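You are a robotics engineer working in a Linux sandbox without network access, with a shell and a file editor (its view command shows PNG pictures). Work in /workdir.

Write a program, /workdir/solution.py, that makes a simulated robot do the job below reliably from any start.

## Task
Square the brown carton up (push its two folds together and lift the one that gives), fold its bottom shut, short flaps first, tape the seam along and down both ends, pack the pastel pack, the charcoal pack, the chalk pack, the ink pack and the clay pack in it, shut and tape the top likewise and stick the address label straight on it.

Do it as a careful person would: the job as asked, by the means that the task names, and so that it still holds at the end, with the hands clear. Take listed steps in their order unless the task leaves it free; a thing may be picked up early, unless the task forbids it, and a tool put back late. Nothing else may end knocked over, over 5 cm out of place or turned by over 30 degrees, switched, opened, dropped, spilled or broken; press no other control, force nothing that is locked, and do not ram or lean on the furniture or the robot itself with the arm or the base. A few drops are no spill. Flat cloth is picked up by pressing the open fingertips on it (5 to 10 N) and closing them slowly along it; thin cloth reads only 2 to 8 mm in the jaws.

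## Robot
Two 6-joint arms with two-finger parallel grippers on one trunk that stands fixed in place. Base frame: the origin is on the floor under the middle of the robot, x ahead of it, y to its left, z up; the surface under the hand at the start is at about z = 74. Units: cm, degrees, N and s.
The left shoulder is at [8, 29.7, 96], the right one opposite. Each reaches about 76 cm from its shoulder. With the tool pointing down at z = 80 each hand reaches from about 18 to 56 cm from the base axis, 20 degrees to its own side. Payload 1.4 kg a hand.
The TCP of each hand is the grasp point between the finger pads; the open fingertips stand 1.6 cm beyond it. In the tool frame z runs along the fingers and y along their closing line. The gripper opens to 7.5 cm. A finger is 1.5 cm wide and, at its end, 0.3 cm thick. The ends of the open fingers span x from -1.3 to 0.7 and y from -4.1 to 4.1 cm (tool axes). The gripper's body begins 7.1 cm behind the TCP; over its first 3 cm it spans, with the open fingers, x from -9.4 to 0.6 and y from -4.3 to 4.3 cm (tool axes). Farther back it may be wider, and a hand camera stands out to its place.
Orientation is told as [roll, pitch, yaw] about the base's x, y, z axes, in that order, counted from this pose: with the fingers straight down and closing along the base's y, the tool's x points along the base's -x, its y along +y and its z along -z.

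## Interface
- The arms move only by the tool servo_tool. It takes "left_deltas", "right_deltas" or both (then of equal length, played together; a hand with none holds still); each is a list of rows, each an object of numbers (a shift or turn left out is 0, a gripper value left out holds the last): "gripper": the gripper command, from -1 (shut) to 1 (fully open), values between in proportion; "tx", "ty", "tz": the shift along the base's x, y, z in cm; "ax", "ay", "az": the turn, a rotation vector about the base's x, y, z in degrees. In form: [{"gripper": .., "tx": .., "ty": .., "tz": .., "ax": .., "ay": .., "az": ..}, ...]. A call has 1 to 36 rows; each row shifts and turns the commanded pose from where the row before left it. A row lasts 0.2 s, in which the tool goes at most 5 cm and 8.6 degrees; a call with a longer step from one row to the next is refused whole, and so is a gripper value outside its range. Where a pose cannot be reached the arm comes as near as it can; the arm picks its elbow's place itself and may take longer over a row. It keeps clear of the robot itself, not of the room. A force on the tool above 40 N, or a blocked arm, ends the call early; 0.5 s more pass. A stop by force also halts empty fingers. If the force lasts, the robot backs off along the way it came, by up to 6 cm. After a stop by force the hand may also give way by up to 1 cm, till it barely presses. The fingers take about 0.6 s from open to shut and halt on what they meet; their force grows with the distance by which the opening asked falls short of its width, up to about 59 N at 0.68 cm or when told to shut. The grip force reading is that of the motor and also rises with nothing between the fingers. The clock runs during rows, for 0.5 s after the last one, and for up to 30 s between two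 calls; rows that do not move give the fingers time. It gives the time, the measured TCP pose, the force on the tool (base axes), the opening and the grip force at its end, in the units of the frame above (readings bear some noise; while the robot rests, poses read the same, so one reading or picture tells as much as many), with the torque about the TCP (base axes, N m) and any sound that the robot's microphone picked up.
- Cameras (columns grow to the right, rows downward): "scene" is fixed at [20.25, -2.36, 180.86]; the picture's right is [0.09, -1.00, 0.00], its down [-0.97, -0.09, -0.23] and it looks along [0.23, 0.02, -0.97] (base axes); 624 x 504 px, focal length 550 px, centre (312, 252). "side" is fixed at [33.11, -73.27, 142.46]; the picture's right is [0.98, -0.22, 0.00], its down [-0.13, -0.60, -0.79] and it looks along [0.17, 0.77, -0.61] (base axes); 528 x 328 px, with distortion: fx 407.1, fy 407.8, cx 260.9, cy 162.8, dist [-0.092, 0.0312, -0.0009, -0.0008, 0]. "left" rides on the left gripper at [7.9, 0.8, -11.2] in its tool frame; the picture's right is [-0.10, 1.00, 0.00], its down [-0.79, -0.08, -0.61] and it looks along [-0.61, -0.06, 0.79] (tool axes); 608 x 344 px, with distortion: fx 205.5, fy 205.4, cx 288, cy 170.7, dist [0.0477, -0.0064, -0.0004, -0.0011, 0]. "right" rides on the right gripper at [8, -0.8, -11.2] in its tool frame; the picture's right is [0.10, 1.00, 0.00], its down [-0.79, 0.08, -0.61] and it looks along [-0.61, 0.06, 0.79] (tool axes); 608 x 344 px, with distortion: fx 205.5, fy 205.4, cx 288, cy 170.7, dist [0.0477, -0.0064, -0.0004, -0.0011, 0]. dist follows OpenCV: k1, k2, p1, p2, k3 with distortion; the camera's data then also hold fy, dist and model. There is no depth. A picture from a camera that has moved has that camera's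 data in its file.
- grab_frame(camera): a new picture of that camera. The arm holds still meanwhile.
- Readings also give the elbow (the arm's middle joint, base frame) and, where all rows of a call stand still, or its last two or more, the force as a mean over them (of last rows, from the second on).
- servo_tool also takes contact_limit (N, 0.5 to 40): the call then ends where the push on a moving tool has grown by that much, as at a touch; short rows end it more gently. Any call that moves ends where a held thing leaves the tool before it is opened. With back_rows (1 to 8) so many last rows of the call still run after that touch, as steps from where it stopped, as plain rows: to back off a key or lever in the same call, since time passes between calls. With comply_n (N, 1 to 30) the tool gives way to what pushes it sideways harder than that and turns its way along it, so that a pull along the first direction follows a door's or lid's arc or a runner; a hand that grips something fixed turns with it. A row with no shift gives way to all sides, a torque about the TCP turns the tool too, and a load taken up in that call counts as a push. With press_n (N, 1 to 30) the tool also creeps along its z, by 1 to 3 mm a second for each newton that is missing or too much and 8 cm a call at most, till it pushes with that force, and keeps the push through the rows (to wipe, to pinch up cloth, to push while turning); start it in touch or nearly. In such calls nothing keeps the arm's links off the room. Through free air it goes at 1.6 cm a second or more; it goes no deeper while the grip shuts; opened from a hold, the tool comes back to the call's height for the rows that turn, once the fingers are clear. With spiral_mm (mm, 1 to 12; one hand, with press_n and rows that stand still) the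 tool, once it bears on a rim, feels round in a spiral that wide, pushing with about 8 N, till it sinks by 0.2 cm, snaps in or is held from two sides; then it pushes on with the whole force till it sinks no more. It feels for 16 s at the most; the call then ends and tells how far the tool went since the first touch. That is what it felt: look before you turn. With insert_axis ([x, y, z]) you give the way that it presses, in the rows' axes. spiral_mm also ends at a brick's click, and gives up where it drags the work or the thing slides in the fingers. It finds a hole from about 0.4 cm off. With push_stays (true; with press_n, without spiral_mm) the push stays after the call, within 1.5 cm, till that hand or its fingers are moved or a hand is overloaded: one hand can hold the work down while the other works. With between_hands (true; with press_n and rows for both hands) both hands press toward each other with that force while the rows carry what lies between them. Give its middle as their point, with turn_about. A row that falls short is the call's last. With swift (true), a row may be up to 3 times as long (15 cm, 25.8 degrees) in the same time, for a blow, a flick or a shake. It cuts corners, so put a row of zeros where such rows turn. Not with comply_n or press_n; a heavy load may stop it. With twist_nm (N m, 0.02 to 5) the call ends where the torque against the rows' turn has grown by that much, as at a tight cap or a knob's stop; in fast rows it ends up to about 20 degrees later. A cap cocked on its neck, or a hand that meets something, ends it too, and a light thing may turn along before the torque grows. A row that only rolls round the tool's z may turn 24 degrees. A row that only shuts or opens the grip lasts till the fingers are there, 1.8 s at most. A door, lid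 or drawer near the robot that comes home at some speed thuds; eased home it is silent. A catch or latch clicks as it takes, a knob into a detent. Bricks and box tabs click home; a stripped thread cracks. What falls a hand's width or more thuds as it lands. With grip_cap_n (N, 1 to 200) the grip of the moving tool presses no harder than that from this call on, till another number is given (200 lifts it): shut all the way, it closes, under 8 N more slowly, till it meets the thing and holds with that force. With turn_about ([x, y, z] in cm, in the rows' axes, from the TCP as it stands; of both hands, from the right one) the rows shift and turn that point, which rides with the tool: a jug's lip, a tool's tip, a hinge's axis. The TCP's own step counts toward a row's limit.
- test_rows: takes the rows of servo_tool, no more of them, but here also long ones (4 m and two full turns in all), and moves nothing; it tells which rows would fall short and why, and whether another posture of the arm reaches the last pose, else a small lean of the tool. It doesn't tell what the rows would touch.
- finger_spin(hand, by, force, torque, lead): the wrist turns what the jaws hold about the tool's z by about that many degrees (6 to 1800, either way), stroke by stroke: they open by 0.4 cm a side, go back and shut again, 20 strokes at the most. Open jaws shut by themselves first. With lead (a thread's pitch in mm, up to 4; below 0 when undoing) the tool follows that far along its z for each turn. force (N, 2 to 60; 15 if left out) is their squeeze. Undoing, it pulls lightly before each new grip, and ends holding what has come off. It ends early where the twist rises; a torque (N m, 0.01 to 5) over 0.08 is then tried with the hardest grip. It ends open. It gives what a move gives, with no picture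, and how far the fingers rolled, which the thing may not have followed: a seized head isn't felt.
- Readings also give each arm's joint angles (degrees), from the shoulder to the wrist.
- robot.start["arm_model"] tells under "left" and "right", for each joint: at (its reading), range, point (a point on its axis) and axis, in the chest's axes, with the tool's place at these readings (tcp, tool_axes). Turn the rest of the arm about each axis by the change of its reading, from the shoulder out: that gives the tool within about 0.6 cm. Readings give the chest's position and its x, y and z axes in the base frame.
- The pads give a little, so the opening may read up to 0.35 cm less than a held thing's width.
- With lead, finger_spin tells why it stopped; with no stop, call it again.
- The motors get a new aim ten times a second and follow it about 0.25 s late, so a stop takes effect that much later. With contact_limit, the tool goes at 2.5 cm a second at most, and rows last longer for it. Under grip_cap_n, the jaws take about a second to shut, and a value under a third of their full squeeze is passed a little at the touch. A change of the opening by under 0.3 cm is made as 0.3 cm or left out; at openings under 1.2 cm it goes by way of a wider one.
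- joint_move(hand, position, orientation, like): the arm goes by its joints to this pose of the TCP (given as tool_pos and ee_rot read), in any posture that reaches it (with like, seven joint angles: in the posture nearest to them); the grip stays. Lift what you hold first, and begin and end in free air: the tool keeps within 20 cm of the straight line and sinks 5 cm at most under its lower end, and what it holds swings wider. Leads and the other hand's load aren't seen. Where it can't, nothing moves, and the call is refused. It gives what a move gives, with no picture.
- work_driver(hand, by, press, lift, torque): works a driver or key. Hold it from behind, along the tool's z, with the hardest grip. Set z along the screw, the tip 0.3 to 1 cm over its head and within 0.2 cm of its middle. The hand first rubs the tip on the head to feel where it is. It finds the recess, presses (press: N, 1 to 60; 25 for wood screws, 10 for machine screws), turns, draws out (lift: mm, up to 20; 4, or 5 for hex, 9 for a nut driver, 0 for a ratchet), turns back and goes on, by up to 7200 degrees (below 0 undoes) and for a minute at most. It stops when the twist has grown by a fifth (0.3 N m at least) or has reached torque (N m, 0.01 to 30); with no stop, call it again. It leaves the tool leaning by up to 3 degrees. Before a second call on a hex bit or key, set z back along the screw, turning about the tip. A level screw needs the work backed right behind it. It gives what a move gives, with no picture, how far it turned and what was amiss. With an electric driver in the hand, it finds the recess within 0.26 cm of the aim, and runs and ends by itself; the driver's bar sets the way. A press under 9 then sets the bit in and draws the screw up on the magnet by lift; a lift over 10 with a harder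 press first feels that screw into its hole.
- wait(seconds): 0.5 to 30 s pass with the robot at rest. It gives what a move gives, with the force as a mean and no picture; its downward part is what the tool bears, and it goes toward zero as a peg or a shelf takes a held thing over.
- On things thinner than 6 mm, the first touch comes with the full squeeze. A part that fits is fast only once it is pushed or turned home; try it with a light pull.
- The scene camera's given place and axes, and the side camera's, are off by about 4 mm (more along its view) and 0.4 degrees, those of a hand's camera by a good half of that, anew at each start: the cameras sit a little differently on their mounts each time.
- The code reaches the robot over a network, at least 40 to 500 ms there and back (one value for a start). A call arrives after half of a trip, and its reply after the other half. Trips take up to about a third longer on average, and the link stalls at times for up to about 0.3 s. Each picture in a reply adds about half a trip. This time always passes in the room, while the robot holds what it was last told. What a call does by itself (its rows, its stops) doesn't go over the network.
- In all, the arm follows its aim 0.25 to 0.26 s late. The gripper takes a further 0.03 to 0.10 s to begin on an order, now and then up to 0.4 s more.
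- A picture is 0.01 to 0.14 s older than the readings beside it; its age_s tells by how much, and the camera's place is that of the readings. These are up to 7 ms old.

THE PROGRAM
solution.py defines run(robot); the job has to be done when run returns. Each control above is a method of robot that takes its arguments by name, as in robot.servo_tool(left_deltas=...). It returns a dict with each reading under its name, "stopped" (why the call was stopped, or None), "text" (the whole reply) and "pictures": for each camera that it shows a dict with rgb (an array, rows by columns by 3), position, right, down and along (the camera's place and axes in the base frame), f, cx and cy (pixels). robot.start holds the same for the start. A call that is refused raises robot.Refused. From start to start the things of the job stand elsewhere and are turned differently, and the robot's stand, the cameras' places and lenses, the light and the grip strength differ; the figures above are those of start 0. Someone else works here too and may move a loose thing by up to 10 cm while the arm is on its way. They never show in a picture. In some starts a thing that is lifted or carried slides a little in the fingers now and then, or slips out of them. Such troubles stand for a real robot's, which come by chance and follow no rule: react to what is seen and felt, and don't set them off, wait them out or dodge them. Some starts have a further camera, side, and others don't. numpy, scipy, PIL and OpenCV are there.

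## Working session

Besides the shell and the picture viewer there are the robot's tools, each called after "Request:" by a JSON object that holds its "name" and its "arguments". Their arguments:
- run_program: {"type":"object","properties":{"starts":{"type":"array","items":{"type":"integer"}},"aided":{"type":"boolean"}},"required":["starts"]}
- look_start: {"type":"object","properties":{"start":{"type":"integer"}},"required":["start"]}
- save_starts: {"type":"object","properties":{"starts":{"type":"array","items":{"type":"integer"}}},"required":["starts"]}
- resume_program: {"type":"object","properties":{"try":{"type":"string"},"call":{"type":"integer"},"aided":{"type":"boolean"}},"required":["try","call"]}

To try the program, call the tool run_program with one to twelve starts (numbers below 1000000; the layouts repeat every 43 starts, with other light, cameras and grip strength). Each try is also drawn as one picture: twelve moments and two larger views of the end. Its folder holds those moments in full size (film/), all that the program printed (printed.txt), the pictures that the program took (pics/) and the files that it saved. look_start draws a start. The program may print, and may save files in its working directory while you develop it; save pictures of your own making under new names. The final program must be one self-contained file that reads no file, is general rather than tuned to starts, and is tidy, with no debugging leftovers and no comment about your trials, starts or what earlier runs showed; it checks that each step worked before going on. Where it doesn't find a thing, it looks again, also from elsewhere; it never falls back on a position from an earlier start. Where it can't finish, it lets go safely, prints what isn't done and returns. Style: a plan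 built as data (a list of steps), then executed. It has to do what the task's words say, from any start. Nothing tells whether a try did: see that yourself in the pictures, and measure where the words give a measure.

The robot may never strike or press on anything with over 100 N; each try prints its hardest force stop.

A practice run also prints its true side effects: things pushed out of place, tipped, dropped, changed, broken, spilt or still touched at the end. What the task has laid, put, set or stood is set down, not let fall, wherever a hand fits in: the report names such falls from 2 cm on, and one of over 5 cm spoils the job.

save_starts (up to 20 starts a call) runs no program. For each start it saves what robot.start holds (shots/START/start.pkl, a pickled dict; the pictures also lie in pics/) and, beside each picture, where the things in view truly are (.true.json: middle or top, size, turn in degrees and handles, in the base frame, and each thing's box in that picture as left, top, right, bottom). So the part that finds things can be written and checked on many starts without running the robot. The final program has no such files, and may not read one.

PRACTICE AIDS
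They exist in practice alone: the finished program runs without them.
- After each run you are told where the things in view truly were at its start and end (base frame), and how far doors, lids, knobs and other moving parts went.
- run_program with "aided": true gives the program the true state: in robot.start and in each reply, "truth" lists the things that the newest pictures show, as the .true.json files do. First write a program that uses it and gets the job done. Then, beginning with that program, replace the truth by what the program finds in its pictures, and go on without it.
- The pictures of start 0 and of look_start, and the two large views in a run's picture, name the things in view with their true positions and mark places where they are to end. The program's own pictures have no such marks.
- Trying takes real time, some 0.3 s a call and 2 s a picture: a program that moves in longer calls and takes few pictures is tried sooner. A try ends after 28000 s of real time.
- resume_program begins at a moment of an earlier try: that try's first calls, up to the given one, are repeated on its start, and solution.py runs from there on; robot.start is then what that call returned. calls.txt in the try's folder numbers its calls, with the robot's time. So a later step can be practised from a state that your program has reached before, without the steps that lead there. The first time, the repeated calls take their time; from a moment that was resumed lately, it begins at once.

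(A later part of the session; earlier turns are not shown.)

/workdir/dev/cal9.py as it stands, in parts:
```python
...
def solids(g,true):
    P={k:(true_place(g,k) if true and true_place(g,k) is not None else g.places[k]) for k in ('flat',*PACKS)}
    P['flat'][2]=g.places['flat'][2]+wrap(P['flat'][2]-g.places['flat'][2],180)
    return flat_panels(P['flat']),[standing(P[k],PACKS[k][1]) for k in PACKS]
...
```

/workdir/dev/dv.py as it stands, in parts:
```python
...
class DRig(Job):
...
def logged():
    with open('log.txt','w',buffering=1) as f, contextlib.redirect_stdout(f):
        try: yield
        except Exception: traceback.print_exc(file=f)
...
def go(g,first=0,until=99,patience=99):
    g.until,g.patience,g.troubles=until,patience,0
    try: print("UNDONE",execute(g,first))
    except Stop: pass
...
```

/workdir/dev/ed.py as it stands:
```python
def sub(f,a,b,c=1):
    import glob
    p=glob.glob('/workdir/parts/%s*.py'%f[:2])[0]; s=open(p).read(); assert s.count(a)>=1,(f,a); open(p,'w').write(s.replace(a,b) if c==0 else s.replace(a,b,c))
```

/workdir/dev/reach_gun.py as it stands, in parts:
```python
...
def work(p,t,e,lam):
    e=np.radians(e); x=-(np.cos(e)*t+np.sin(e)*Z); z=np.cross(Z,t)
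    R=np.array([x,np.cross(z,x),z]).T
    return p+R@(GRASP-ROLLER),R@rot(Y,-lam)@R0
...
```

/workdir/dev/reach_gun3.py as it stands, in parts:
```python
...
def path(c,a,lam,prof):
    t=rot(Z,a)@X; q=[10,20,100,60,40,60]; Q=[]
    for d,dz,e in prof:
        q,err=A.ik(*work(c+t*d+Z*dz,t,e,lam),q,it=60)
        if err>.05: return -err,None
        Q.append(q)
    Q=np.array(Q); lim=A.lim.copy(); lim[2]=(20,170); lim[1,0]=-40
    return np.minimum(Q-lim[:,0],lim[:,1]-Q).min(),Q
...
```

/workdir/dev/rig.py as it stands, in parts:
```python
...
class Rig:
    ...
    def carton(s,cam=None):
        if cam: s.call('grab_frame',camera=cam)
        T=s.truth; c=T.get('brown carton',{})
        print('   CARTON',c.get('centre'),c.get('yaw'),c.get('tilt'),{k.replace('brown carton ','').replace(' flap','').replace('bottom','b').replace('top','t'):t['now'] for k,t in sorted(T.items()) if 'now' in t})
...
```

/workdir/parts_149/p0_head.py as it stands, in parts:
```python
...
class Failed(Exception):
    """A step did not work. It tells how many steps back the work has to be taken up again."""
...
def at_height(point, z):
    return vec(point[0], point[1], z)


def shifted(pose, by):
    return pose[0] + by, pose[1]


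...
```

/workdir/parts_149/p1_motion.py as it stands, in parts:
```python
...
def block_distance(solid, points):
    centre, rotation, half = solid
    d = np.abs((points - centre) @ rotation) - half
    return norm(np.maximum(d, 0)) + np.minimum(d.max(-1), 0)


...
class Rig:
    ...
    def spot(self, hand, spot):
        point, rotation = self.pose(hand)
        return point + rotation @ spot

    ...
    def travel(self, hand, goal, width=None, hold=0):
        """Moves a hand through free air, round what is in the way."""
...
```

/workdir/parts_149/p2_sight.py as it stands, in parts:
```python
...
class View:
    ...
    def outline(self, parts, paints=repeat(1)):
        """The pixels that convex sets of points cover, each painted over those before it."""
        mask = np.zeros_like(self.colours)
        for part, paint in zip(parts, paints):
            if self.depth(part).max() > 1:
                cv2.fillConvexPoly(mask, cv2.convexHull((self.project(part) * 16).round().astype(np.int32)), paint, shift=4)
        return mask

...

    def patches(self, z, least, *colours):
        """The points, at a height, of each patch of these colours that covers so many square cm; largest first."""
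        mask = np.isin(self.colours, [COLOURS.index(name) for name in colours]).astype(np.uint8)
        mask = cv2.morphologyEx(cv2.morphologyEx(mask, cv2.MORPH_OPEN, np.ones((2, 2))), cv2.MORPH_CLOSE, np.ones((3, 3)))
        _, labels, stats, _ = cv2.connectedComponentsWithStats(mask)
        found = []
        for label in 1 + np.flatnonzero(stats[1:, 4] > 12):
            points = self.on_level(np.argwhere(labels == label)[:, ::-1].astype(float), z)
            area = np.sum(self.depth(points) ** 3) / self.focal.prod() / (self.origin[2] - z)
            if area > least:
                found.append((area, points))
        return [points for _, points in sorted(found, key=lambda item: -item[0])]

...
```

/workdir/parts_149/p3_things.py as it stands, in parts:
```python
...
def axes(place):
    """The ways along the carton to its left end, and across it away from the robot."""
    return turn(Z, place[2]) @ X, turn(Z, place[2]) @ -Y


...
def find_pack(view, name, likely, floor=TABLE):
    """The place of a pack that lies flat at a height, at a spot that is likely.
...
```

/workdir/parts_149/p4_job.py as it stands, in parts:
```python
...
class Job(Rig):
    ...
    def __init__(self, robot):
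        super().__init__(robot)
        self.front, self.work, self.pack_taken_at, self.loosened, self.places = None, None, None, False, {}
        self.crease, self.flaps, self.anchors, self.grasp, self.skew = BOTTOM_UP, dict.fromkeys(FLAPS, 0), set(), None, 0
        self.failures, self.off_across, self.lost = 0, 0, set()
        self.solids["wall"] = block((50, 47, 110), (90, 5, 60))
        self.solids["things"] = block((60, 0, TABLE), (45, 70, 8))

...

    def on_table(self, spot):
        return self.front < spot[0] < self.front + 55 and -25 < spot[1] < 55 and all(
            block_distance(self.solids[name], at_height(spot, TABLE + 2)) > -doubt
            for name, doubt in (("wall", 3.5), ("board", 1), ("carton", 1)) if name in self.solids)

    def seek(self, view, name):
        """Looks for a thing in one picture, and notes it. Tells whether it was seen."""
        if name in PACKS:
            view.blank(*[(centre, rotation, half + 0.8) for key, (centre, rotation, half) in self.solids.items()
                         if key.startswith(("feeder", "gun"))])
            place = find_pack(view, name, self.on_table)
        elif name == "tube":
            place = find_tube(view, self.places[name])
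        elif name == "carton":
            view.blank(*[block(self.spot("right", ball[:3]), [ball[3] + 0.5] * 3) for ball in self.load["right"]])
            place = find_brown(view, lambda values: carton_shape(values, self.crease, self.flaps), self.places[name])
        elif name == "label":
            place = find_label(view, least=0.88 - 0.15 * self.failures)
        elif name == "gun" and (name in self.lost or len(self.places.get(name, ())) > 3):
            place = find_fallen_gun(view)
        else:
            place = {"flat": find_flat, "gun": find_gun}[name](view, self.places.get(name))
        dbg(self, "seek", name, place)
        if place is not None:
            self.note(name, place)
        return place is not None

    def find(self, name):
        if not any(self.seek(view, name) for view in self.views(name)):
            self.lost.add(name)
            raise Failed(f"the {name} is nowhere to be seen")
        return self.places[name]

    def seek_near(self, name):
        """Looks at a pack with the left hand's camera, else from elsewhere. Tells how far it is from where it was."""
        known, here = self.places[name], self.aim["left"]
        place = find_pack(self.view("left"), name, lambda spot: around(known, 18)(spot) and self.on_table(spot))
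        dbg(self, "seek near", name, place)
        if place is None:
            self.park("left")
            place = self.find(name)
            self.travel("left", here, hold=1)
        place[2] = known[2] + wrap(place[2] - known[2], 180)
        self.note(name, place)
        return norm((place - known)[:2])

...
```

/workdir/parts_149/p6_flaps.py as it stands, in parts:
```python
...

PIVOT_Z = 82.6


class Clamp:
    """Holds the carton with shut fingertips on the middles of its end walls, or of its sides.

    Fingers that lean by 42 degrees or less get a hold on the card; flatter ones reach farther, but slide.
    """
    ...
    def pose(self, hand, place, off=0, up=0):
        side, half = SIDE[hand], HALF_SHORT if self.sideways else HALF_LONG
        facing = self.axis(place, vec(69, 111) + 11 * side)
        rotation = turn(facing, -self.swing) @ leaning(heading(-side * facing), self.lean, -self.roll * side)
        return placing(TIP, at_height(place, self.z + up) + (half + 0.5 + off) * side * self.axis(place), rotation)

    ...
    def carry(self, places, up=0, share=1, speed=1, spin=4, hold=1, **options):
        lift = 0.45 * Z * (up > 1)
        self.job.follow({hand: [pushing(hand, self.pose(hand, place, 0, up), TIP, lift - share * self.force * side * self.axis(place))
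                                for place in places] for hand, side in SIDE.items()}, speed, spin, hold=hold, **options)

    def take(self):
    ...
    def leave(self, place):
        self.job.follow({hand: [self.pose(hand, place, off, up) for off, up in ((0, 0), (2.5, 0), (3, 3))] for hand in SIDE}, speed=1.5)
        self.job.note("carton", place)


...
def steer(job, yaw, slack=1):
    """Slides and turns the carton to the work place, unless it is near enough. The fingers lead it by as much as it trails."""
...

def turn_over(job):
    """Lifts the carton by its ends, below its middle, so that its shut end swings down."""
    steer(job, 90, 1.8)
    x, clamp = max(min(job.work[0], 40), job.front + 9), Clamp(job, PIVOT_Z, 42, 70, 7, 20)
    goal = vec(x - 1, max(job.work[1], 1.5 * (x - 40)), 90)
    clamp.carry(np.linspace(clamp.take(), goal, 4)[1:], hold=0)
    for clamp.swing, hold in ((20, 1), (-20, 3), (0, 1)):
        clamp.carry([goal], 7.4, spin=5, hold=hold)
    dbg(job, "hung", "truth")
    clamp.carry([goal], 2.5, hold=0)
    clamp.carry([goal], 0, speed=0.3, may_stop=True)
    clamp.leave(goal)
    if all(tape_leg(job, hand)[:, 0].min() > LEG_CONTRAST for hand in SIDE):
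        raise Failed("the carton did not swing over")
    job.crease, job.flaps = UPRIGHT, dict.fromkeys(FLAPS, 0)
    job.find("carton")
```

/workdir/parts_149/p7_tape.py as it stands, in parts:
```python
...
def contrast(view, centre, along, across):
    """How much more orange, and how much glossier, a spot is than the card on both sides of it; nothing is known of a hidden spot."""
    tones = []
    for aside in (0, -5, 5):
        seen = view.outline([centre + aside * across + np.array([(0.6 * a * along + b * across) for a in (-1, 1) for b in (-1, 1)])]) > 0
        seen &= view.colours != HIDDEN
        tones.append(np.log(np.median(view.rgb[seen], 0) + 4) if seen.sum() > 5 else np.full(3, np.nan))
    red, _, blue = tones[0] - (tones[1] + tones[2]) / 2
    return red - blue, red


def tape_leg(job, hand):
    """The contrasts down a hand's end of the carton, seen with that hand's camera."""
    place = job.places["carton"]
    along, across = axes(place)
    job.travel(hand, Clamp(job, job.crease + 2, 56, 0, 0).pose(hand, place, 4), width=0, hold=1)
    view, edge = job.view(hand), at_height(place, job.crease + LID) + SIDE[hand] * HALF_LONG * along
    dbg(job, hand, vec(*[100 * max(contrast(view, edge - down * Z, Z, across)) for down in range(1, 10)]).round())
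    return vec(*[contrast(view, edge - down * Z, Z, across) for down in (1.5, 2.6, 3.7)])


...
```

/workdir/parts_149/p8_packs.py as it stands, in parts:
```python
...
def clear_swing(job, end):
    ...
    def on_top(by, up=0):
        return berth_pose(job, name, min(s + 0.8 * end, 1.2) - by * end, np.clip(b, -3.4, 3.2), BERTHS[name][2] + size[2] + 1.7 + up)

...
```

```bash
cd /workdir/dev && export OMP_NUM_THREADS=1 && cat > e.py <<'E'
from ed import sub
sub('p2','''    def patches(self, z, least, *colours):''','''    def tone(self, centre, along, across):
        """The logarithms of a small spot's red, green and blue; nothing is known of a hidden spot."""
        seen = self.outline([centre + np.array([0.6 * a * along + b * across for a in (-1, 1) for b in (-1, 1)])]) > 0
        seen &= self.colours != HIDDEN
        return np.log(np.median(self.rgb[seen], 0) + 4) if seen.sum() > 5 else np.full(3, np.nan)

    def patches(self, z, least, *colours):''')
sub('p7','''    """How much more orange, and how much glossier, a spot is than the card on both sides of it; nothing is known of a hidden spot."""
    tones = []
    for aside in (0, -5, 5):
        seen = view.outline([centre + aside * across + np.array([(0.6 * a * along + b * across) for a in (-1, 1) for b in (-1, 1)])]) > 0
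        seen &= view.colours != HIDDEN
        tones.append(np.log(np.median(view.rgb[seen], 0) + 4) if seen.sum() > 5 else np.full(3, np.nan))
''','''    """How much more orange, and how much glossier, a spot is than the card on both sides of it."""
    tones = [view.tone(centre + aside * across, along, across) for aside in (0, -5, 5)]
''')
sub('p7','''    job.travel(hand, Clamp(job, job.crease + 2, 56, 0, 0).pose(hand, place, 4), width=0, hold=1)
    view, edge = job.view(hand), at_height(place, job.crease + LID) + SIDE[hand] * HALF_LONG * along
''','''    view, edge = end_view(job, hand, job.crease + 2, 56, 4), at_height(place, job.crease + LID) + SIDE[hand] * HALF_LONG * along
''')
sub('p6','''PIVOT_Z = 82.6

''','''PIVOT_Z = 82.6
# For each way that the taped end may face: how far across and how high the tape then shows on the end walls;
# and the height at which to take the carton, with the turns of the fingers that help it to swing.
TAPE_SPOTS = {"down": (0, 77), "up": (0, 88.6), "forward": (5.6, 81.7), "backward": (-5.6, 81.7)}
SWINGS = {"up": (PIVOT_Z, 20, -20, 0), "forward": (80.7, 30, -20, -15), "backward": (80.7, -15, 35, 30)}

''')
s=open('/workdir/parts/p6_flaps.py').read()
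i=s.index('def turn_over(job):')
s=s[:i]+'''def end_view(job, hand, z, lean, off):
    """What a hand's camera sees of its end of the carton."""
    job.travel(hand, Clamp(job, z, lean, 0, 0).pose(hand, job.places["carton"], off), width=0, hold=1)
    return job.view(hand)


def taped_end(job):
    """Which way the carton's taped end faces: its end walls are most orange on that side."""
    place, marks = job.find("carton"), vec(0.15, 0, 0, 0)
    for hand, side in SIDE.items():
        view = end_view(job, hand, 93, 52, 9)
        orange = [view.tone(on(place, (side * HALF_LONG, -b, z)), Z, axes(place)[1]) @ (1, 0, -1) for b, z in TAPE_SPOTS.values()]
        marks += np.nan_to_num(orange - np.nanmedian(orange))
        dbg(job, "orange", hand, 100 * (orange - np.nanmedian(orange)))
    return list(TAPE_SPOTS)[marks.argmax()]


def turn_over(job):
    """Lifts the carton by its ends, on the open side of its middle, so that its taped end swings down."""
    steer(job, 90, 1.8)
    x, (z, *swings) = max(min(job.work[0], 40), job.front + 9), SWINGS[job.facing]
    clamp, goal = Clamp(job, z, 42, 70, 7, swings[0]), vec(x - 1, max(job.work[1], 1.5 * (x - 40)), 90)
    clamp.carry(np.linspace(clamp.take(), goal, 4)[1:], hold=0)
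    clamp.z = PIVOT_Z
    for clamp.swing, hold in zip(swings, (1, 3, 1)):
        clamp.carry([goal], 7.4, spin=5, hold=hold)
        dbg(job, "hung", clamp.swing, "truth")
    clamp.carry([goal], 2.5, hold=0)
    clamp.carry([goal], 0, speed=0.3, may_stop=True)
    clamp.leave(goal)
    job.crease, job.flaps = UPRIGHT, dict.fromkeys(FLAPS, 0)
    job.facing = taped_end(job)
    if job.facing == "up":
        job.crease, job.flaps = BOTTOM_UP, dict.fromkeys(FLAPS, 90)
    if job.facing != "down":
        raise Failed(f"its taped end faces {job.facing}")
'''
open('/workdir/parts/p6_flaps.py','w').write(s)
sub('p4','''        self.failures, self.off_across, self.lost = 0, 0, set()''','''        self.failures, self.off_across, self.lost, self.facing = 0, 0, set(), "up"''')
sub('p4','''    def on_table(self, spot):
        return self.front < spot[0] < self.front + 55 and -25 < spot[1] < 55 and all(
            block_distance(self.solids[name], at_height(spot, TABLE + 2)) > -doubt
            for name, doubt in (("wall", 3.5), ("board", 1), ("carton", 1)) if name in self.solids)
''','''    def on_table(self, name, spot):
        """Whether a pack may lie at a spot. The gap between the table and the wall can pass for a dark one."""
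        doubts = {"wall": 1 if PACKS[name][0] == "dark" else 3.5, "board": 1, "carton": 1}
        return self.front < spot[0] < self.front + 55 and -25 < spot[1] < 55 and all(
            block_distance(self.solids[key], at_height(spot, TABLE + 2)) > -doubts[key] for key in doubts.keys() & self.solids.keys())
''')
sub('p4','find_pack(view, name, self.on_table)','find_pack(view, name, partial(self.on_table, name))')
sub('p4','and self.on_table(spot))','and self.on_table(name, spot))')
sub('p8','np.clip(b, -3.4, 3.2)','np.clip(b + 0.4, -3.4, 4.5)')
E
python3 e.py; grep -n "on_table\|flaps.update\|\.flaps =" ../parts/*; bash lg.sh 149_start115 21 22 2>/dev/null | cut -c1-200 | grep -v "^\[.*\] \(left\|right\) [0-9]"; cd ..; bash dev/lg.sh 149_start115 21 22 | cut -c1-200 | grep -E "swing|pressed|drawn|cleared|Could"; bash dev/lg.sh 149_start102 21 22 | cut -c1-200 | grep -E "swing|pressed|drawn|cleared|Could"
```

```text
../parts/p4_job.py:97:    def on_table(self, name, spot):
../parts/p4_job.py:108:            place = find_pack(view, name, partial(self.on_table, name))
../parts/p4_job.py:134:        place = find_pack(self.view("left"), name, lambda spot: around(known, 18)(spot) and self.on_table(name, spot))
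../parts/p6_flaps.py:340:    job.crease, job.flaps = UPRIGHT, dict.fromkeys(FLAPS, 0)
../parts/p6_flaps.py:343:        job.crease, job.flaps = BOTTOM_UP, dict.fromkeys(FLAPS, 90)
../parts/p7_tape.py:384:    flaps, job.flaps = job.flaps, dict.fromkeys(FLAPS, 90)
../parts/p7_tape.py:391:        job.flaps = flaps
../parts/p7_tape.py:420:        job.flaps.update(near=53, far=53)
--- 149_start115
===== 21 fold the top's right short flap
[464 t793] seek carton [38.3 0.1 93.8 91.2] err [0.1 -0.3 0.8]
[466 t798] seek carton [38.3 0. 93.3 90.7] err [0.2 -0.3 0.3]
[468 t802] hold left 0.3 
[485 t828] bent [115. 5.7 0.2] 
[491 t843] seek carton [38.2 -0.1 92.9 92.5] 
[494 t843] in the swing ink -1.5 4.1 | s -1.4 b 3.9 z [77.1, 81.1] yaw -2 tilt 0
[500 t853] pressed ink [-0.6 0.2 -0.2] | s -1.2 b 4.1 z [77.1, 81.1] yaw 0 tilt 0
[503 t855] drawn ink [-0.7 1.9 -1.2] | s -1.2 b 4.1 z [77.1, 81.1] yaw 0 tilt 0
[506 t858] cleared ink 1.7 | s -1.2 b 4.1 z [77.1, 81.1] yaw 0 tilt 0
TROUBLE [506] Failed fold_short:182
Could not fold the top's right short flap: the right flap was held up
[508 t861] rejoin left [0.6 -0.3 -0.6] [0.4 0.1 -0.2] 
===== 21 fold the top's right short flap
[511 t865] seek carton [38.2 -0.1 92.3 91.2] 
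[513 t869] seek carton [38.2 0. 92.5 90.8] err [0.2 -0.2 1.5] lt66
[516 t874] hold left 0.3 
[516 t874] rejoin right [0.1 0.1 -0.1] [0.1 -0.1 0.3] 
[531 t897] bent [116. 5.7 0.3] 
[537 t912] seek carton [38.1 -0.1 92. 91.7] 
[540 t912] in the swing ink -1.5 4.1 | s -1.2 b 4.0 z [77.1, 81.1] yaw -1 tilt 0
[546 t923] pressed ink [-0.6 0.4 -0.3] | s -1.1 b 4.1 z [77.1, 81.1] yaw 0 tilt 0
[549 t926] drawn ink [-0.5 2.2 -1.6] | s -1.1 b 4.1 z [77.1, 81.1] yaw 0 tilt 0
[552 t929] cleared ink 1.7 | s -1.1 b 4.1 z [77.1, 81.1] yaw 1 tilt 0
TROUBLE [552] Failed fold_short:182
Could not fold the top's right short flap: the right flap was held up
[554 t932] rejoin left [-0. 0.1 -1.1] [1.6 1.3 -0.2] 
===== 21 fold the top's right short flap
[557 t935] seek carton [38.1 -0.1 91.9 91.7] 
[559 t939] seek carton [38.1 -0. 91.8 91.5] err [0.2 -0.3 1.8] lt66
[561 t943] hold left 0.3 
[561 t943] rejoin right [0.1 -0. 0. ] [0. 0. 0.1] 
[575 t966] bent [114.9 5.7 0.2] 
[581 t981] seek carton [38.1 -0.1 91.3 92.2] 
[584 t981] in the swing ink -1.5 4.1 | s -1.2 b 4.0 z [77.1, 81.1] yaw 0 tilt 0
[590 t992] pressed ink [-0.6 0.2 -0.4] | s -1.1 b 4.1 z [77.1, 81.1] yaw 0 tilt 0
[593 t995] drawn ink [-0.4 2.3 -1.7] | s -1.1 b 4.1 z [77.1, 81.1] yaw 0 tilt 0
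[596 t998] cleared ink 1.7 | s -1.1 b 4.1 z [77.1, 81.1] yaw 0 tilt 0
TROUBLE [596] Failed fold_short:182
Could not fold the top's right short flap: the right flap was held up
[598 t1000] rejoin left [0.3 0.1 -1.2] [1.6 1.2 -0.1] 
===== 21 fold the top's right short flap
[601 t1004] seek carton [38.1 -0.1 91.2 92. ] 
[603 t1008] seek carton [38.1 -0.1 90.8 91.2] err [0.3 -0.2 0.8] lt66
[606 t1013] hold left 0.3 
[606 t1013] rejoin right [-0. 0. -0.1] [0.1 -0.1 0. ] 
[622 t1037] bent [115.4 5.7 0.2] 
===== 22 fold the top's left short flap
[494 t843] in the swing ink -1.5 4.1 | s -1.4 b 3.9 z [77.1, 81.1] yaw -2 tilt 0
[500 t853] pressed ink [-0.6 0.2 -0.2] | s -1.2 b 4.1 z [77.1, 81.1] yaw 0 tilt 0
[503 t855] drawn ink [-0.7 1.9 -1.2] | s -1.2 b 4.1 z [77.1, 81.1] yaw 0 tilt 0
[506 t858] cleared ink 1.7 | s -1.2 b 4.1 z [77.1, 81.1] yaw 0 tilt 0
Could not fold the top's right short flap: the right flap was held up
[540 t912] in the swing ink -1.5 4.1 | s -1.2 b 4.0 z [77.1, 81.1] yaw -1 tilt 0
[546 t923] pressed ink [-0.6 0.4 -0.3] | s -1.1 b 4.1 z [77.1, 81.1] yaw 0 tilt 0
[549 t926] drawn ink [-0.5 2.2 -1.6] | s -1.1 b 4.1 z [77.1, 81.1] yaw 0 tilt 0
[552 t929] cleared ink 1.7 | s -1.1 b 4.1 z [77.1, 81.1] yaw 1 tilt 0
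Could not fold the top's right short flap: the right flap was held up
[584 t981] in the swing ink -1.5 4.1 | s -1.2 b 4.0 z [77.1, 81.1] yaw 0 tilt 0
[590 t992] pressed ink [-0.6 0.2 -0.4] | s -1.1 b 4.1 z [77.1, 81.1] yaw 0 tilt 0
[593 t995] drawn ink [-0.4 2.3 -1.7] | s -1.1 b 4.1 z [77.1, 81.1] yaw 0 tilt 0
[596 t998] cleared ink 1.7 | s -1.1 b 4.1 z [77.1, 81.1] yaw 0 tilt 0
Could not fold the top's right short flap: the right flap was held up
```

```bash
cd /workdir/dev && export OMP_NUM_THREADS=1 && cat > swing.py <<'E'
import sys,os; sys.path.insert(0,'/workdir/dev')
import dv
from dv import *
def run(robot):
    n=int(os.path.basename(os.getcwd()).split('start')[1])
    D={115:('ink',-1.3)}.get(n)
    L={102:(-3,85),103:(3,85),112:(3,85),105:(-3,85),101:(0,87.5)}.get(n)
    low=dv.lower_pack; cs=dv.clear_swing; pose=Clamp.pose; turn0=dv.turn_over; te=dv.taped_end; st=dv.steer; up=SWINGS['up']
    def lower(job,name,way,leeway):
        way=way.copy()
        if D and name==D[0]: way[-2:,0]+=D[1]
        low(job,name,way,leeway)
    def clear(job,end):
        job.peek=('pack',)
        try: cs(job,end)
        finally: job.peek=()
    def restore():
        Clamp.pose=pose; dv.PIVOT_Z=82.6; SWINGS['up']=up; dv.steer=st
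    def steer2(job,*a):
        st(job,*a)
        Clamp.pose=lambda s,*a,**k: shifted(pose(s,*a,**k),L[0]*X); dv.PIVOT_Z=L[1]; SWINGS['up']=(L[1],10,0,5)
    def taped(job):
        restore(); return te(job)
    def over(job):
        job.peek=('truth',) if n!=106 or job.failures else ()
        if L and not job.failures: dv.steer=steer2
        try: turn0(job)
        finally: restore(); job.peek=()
    dv.lower_pack=lower; dv.clear_swing=clear; dv.taped_end=taped
    PLAN[15]=(PLAN[15][0],over)
    with logged():
        g=DRig(robot); go(g,0,22 if D else 20 if n==121 else 16 if n in(106,103) else 15,patience=5)
E
python3 mock2.py 3 2>&1 | tail -12; cp swing.py ../solution.py
```

```text
    for n in map(int,a): dry(n,last=last,verbose=len(a)==1)
                         ~~~^^^^^^^^^^^^^^^^^^^^^^^^^^^^^^^
  File "/workdir/dev/mock2.py", line 59, in dry
    try: step(g,*args)
         ~~~~^^^^^^^^^
  File "/workdir/parts/p6_flaps.py", line 341, in turn_over
    job.facing = taped_end(job)
                 ~~~~~~~~~^^^^^
  File "/workdir/parts/p6_flaps.py", line 321, in taped_end
    orange = [view.tone(on(place, (side * HALF_LONG, -b, z)), Z, axes(place)[1]) @ (1, 0, -1) for b, z in TAPE_SPOTS.values()]
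              ^^^^^^^^^
AttributeError: 'FV' object has no attribute 'tone'
```

```bash
cd /workdir/dev && export OMP_NUM_THREADS=1 && grep -n "class FV" -A6 mock2.py && sed -i 's/^class FV\(.*\):$/class FV\1:\n    def tone(s,*a): return np.zeros(3)/' mock2.py && grep -n "class FV" -A4 mock2.py; python3 mock2.py 3 7 2>&1 | tail -6
```

```text
8:class FV:
9-    focal=0
10-    def share(s,*a): return 1,100
11-    def blank(s,*a): pass
12-class MJob(dv.Job):
13-    def view(s,camera='scene'): return FV()
14-    def seek(s,view,name):
8:class FV:
9-    def tone(s,*a): return np.zeros(3)
10-    focal=0
11-    def share(s,*a): return 1,100
12-    def blank(s,*a): pass
3 f18 W[41  0] |29 lay_label:mr 0.8 t1012
7 f23 W[41  0] t1020
```

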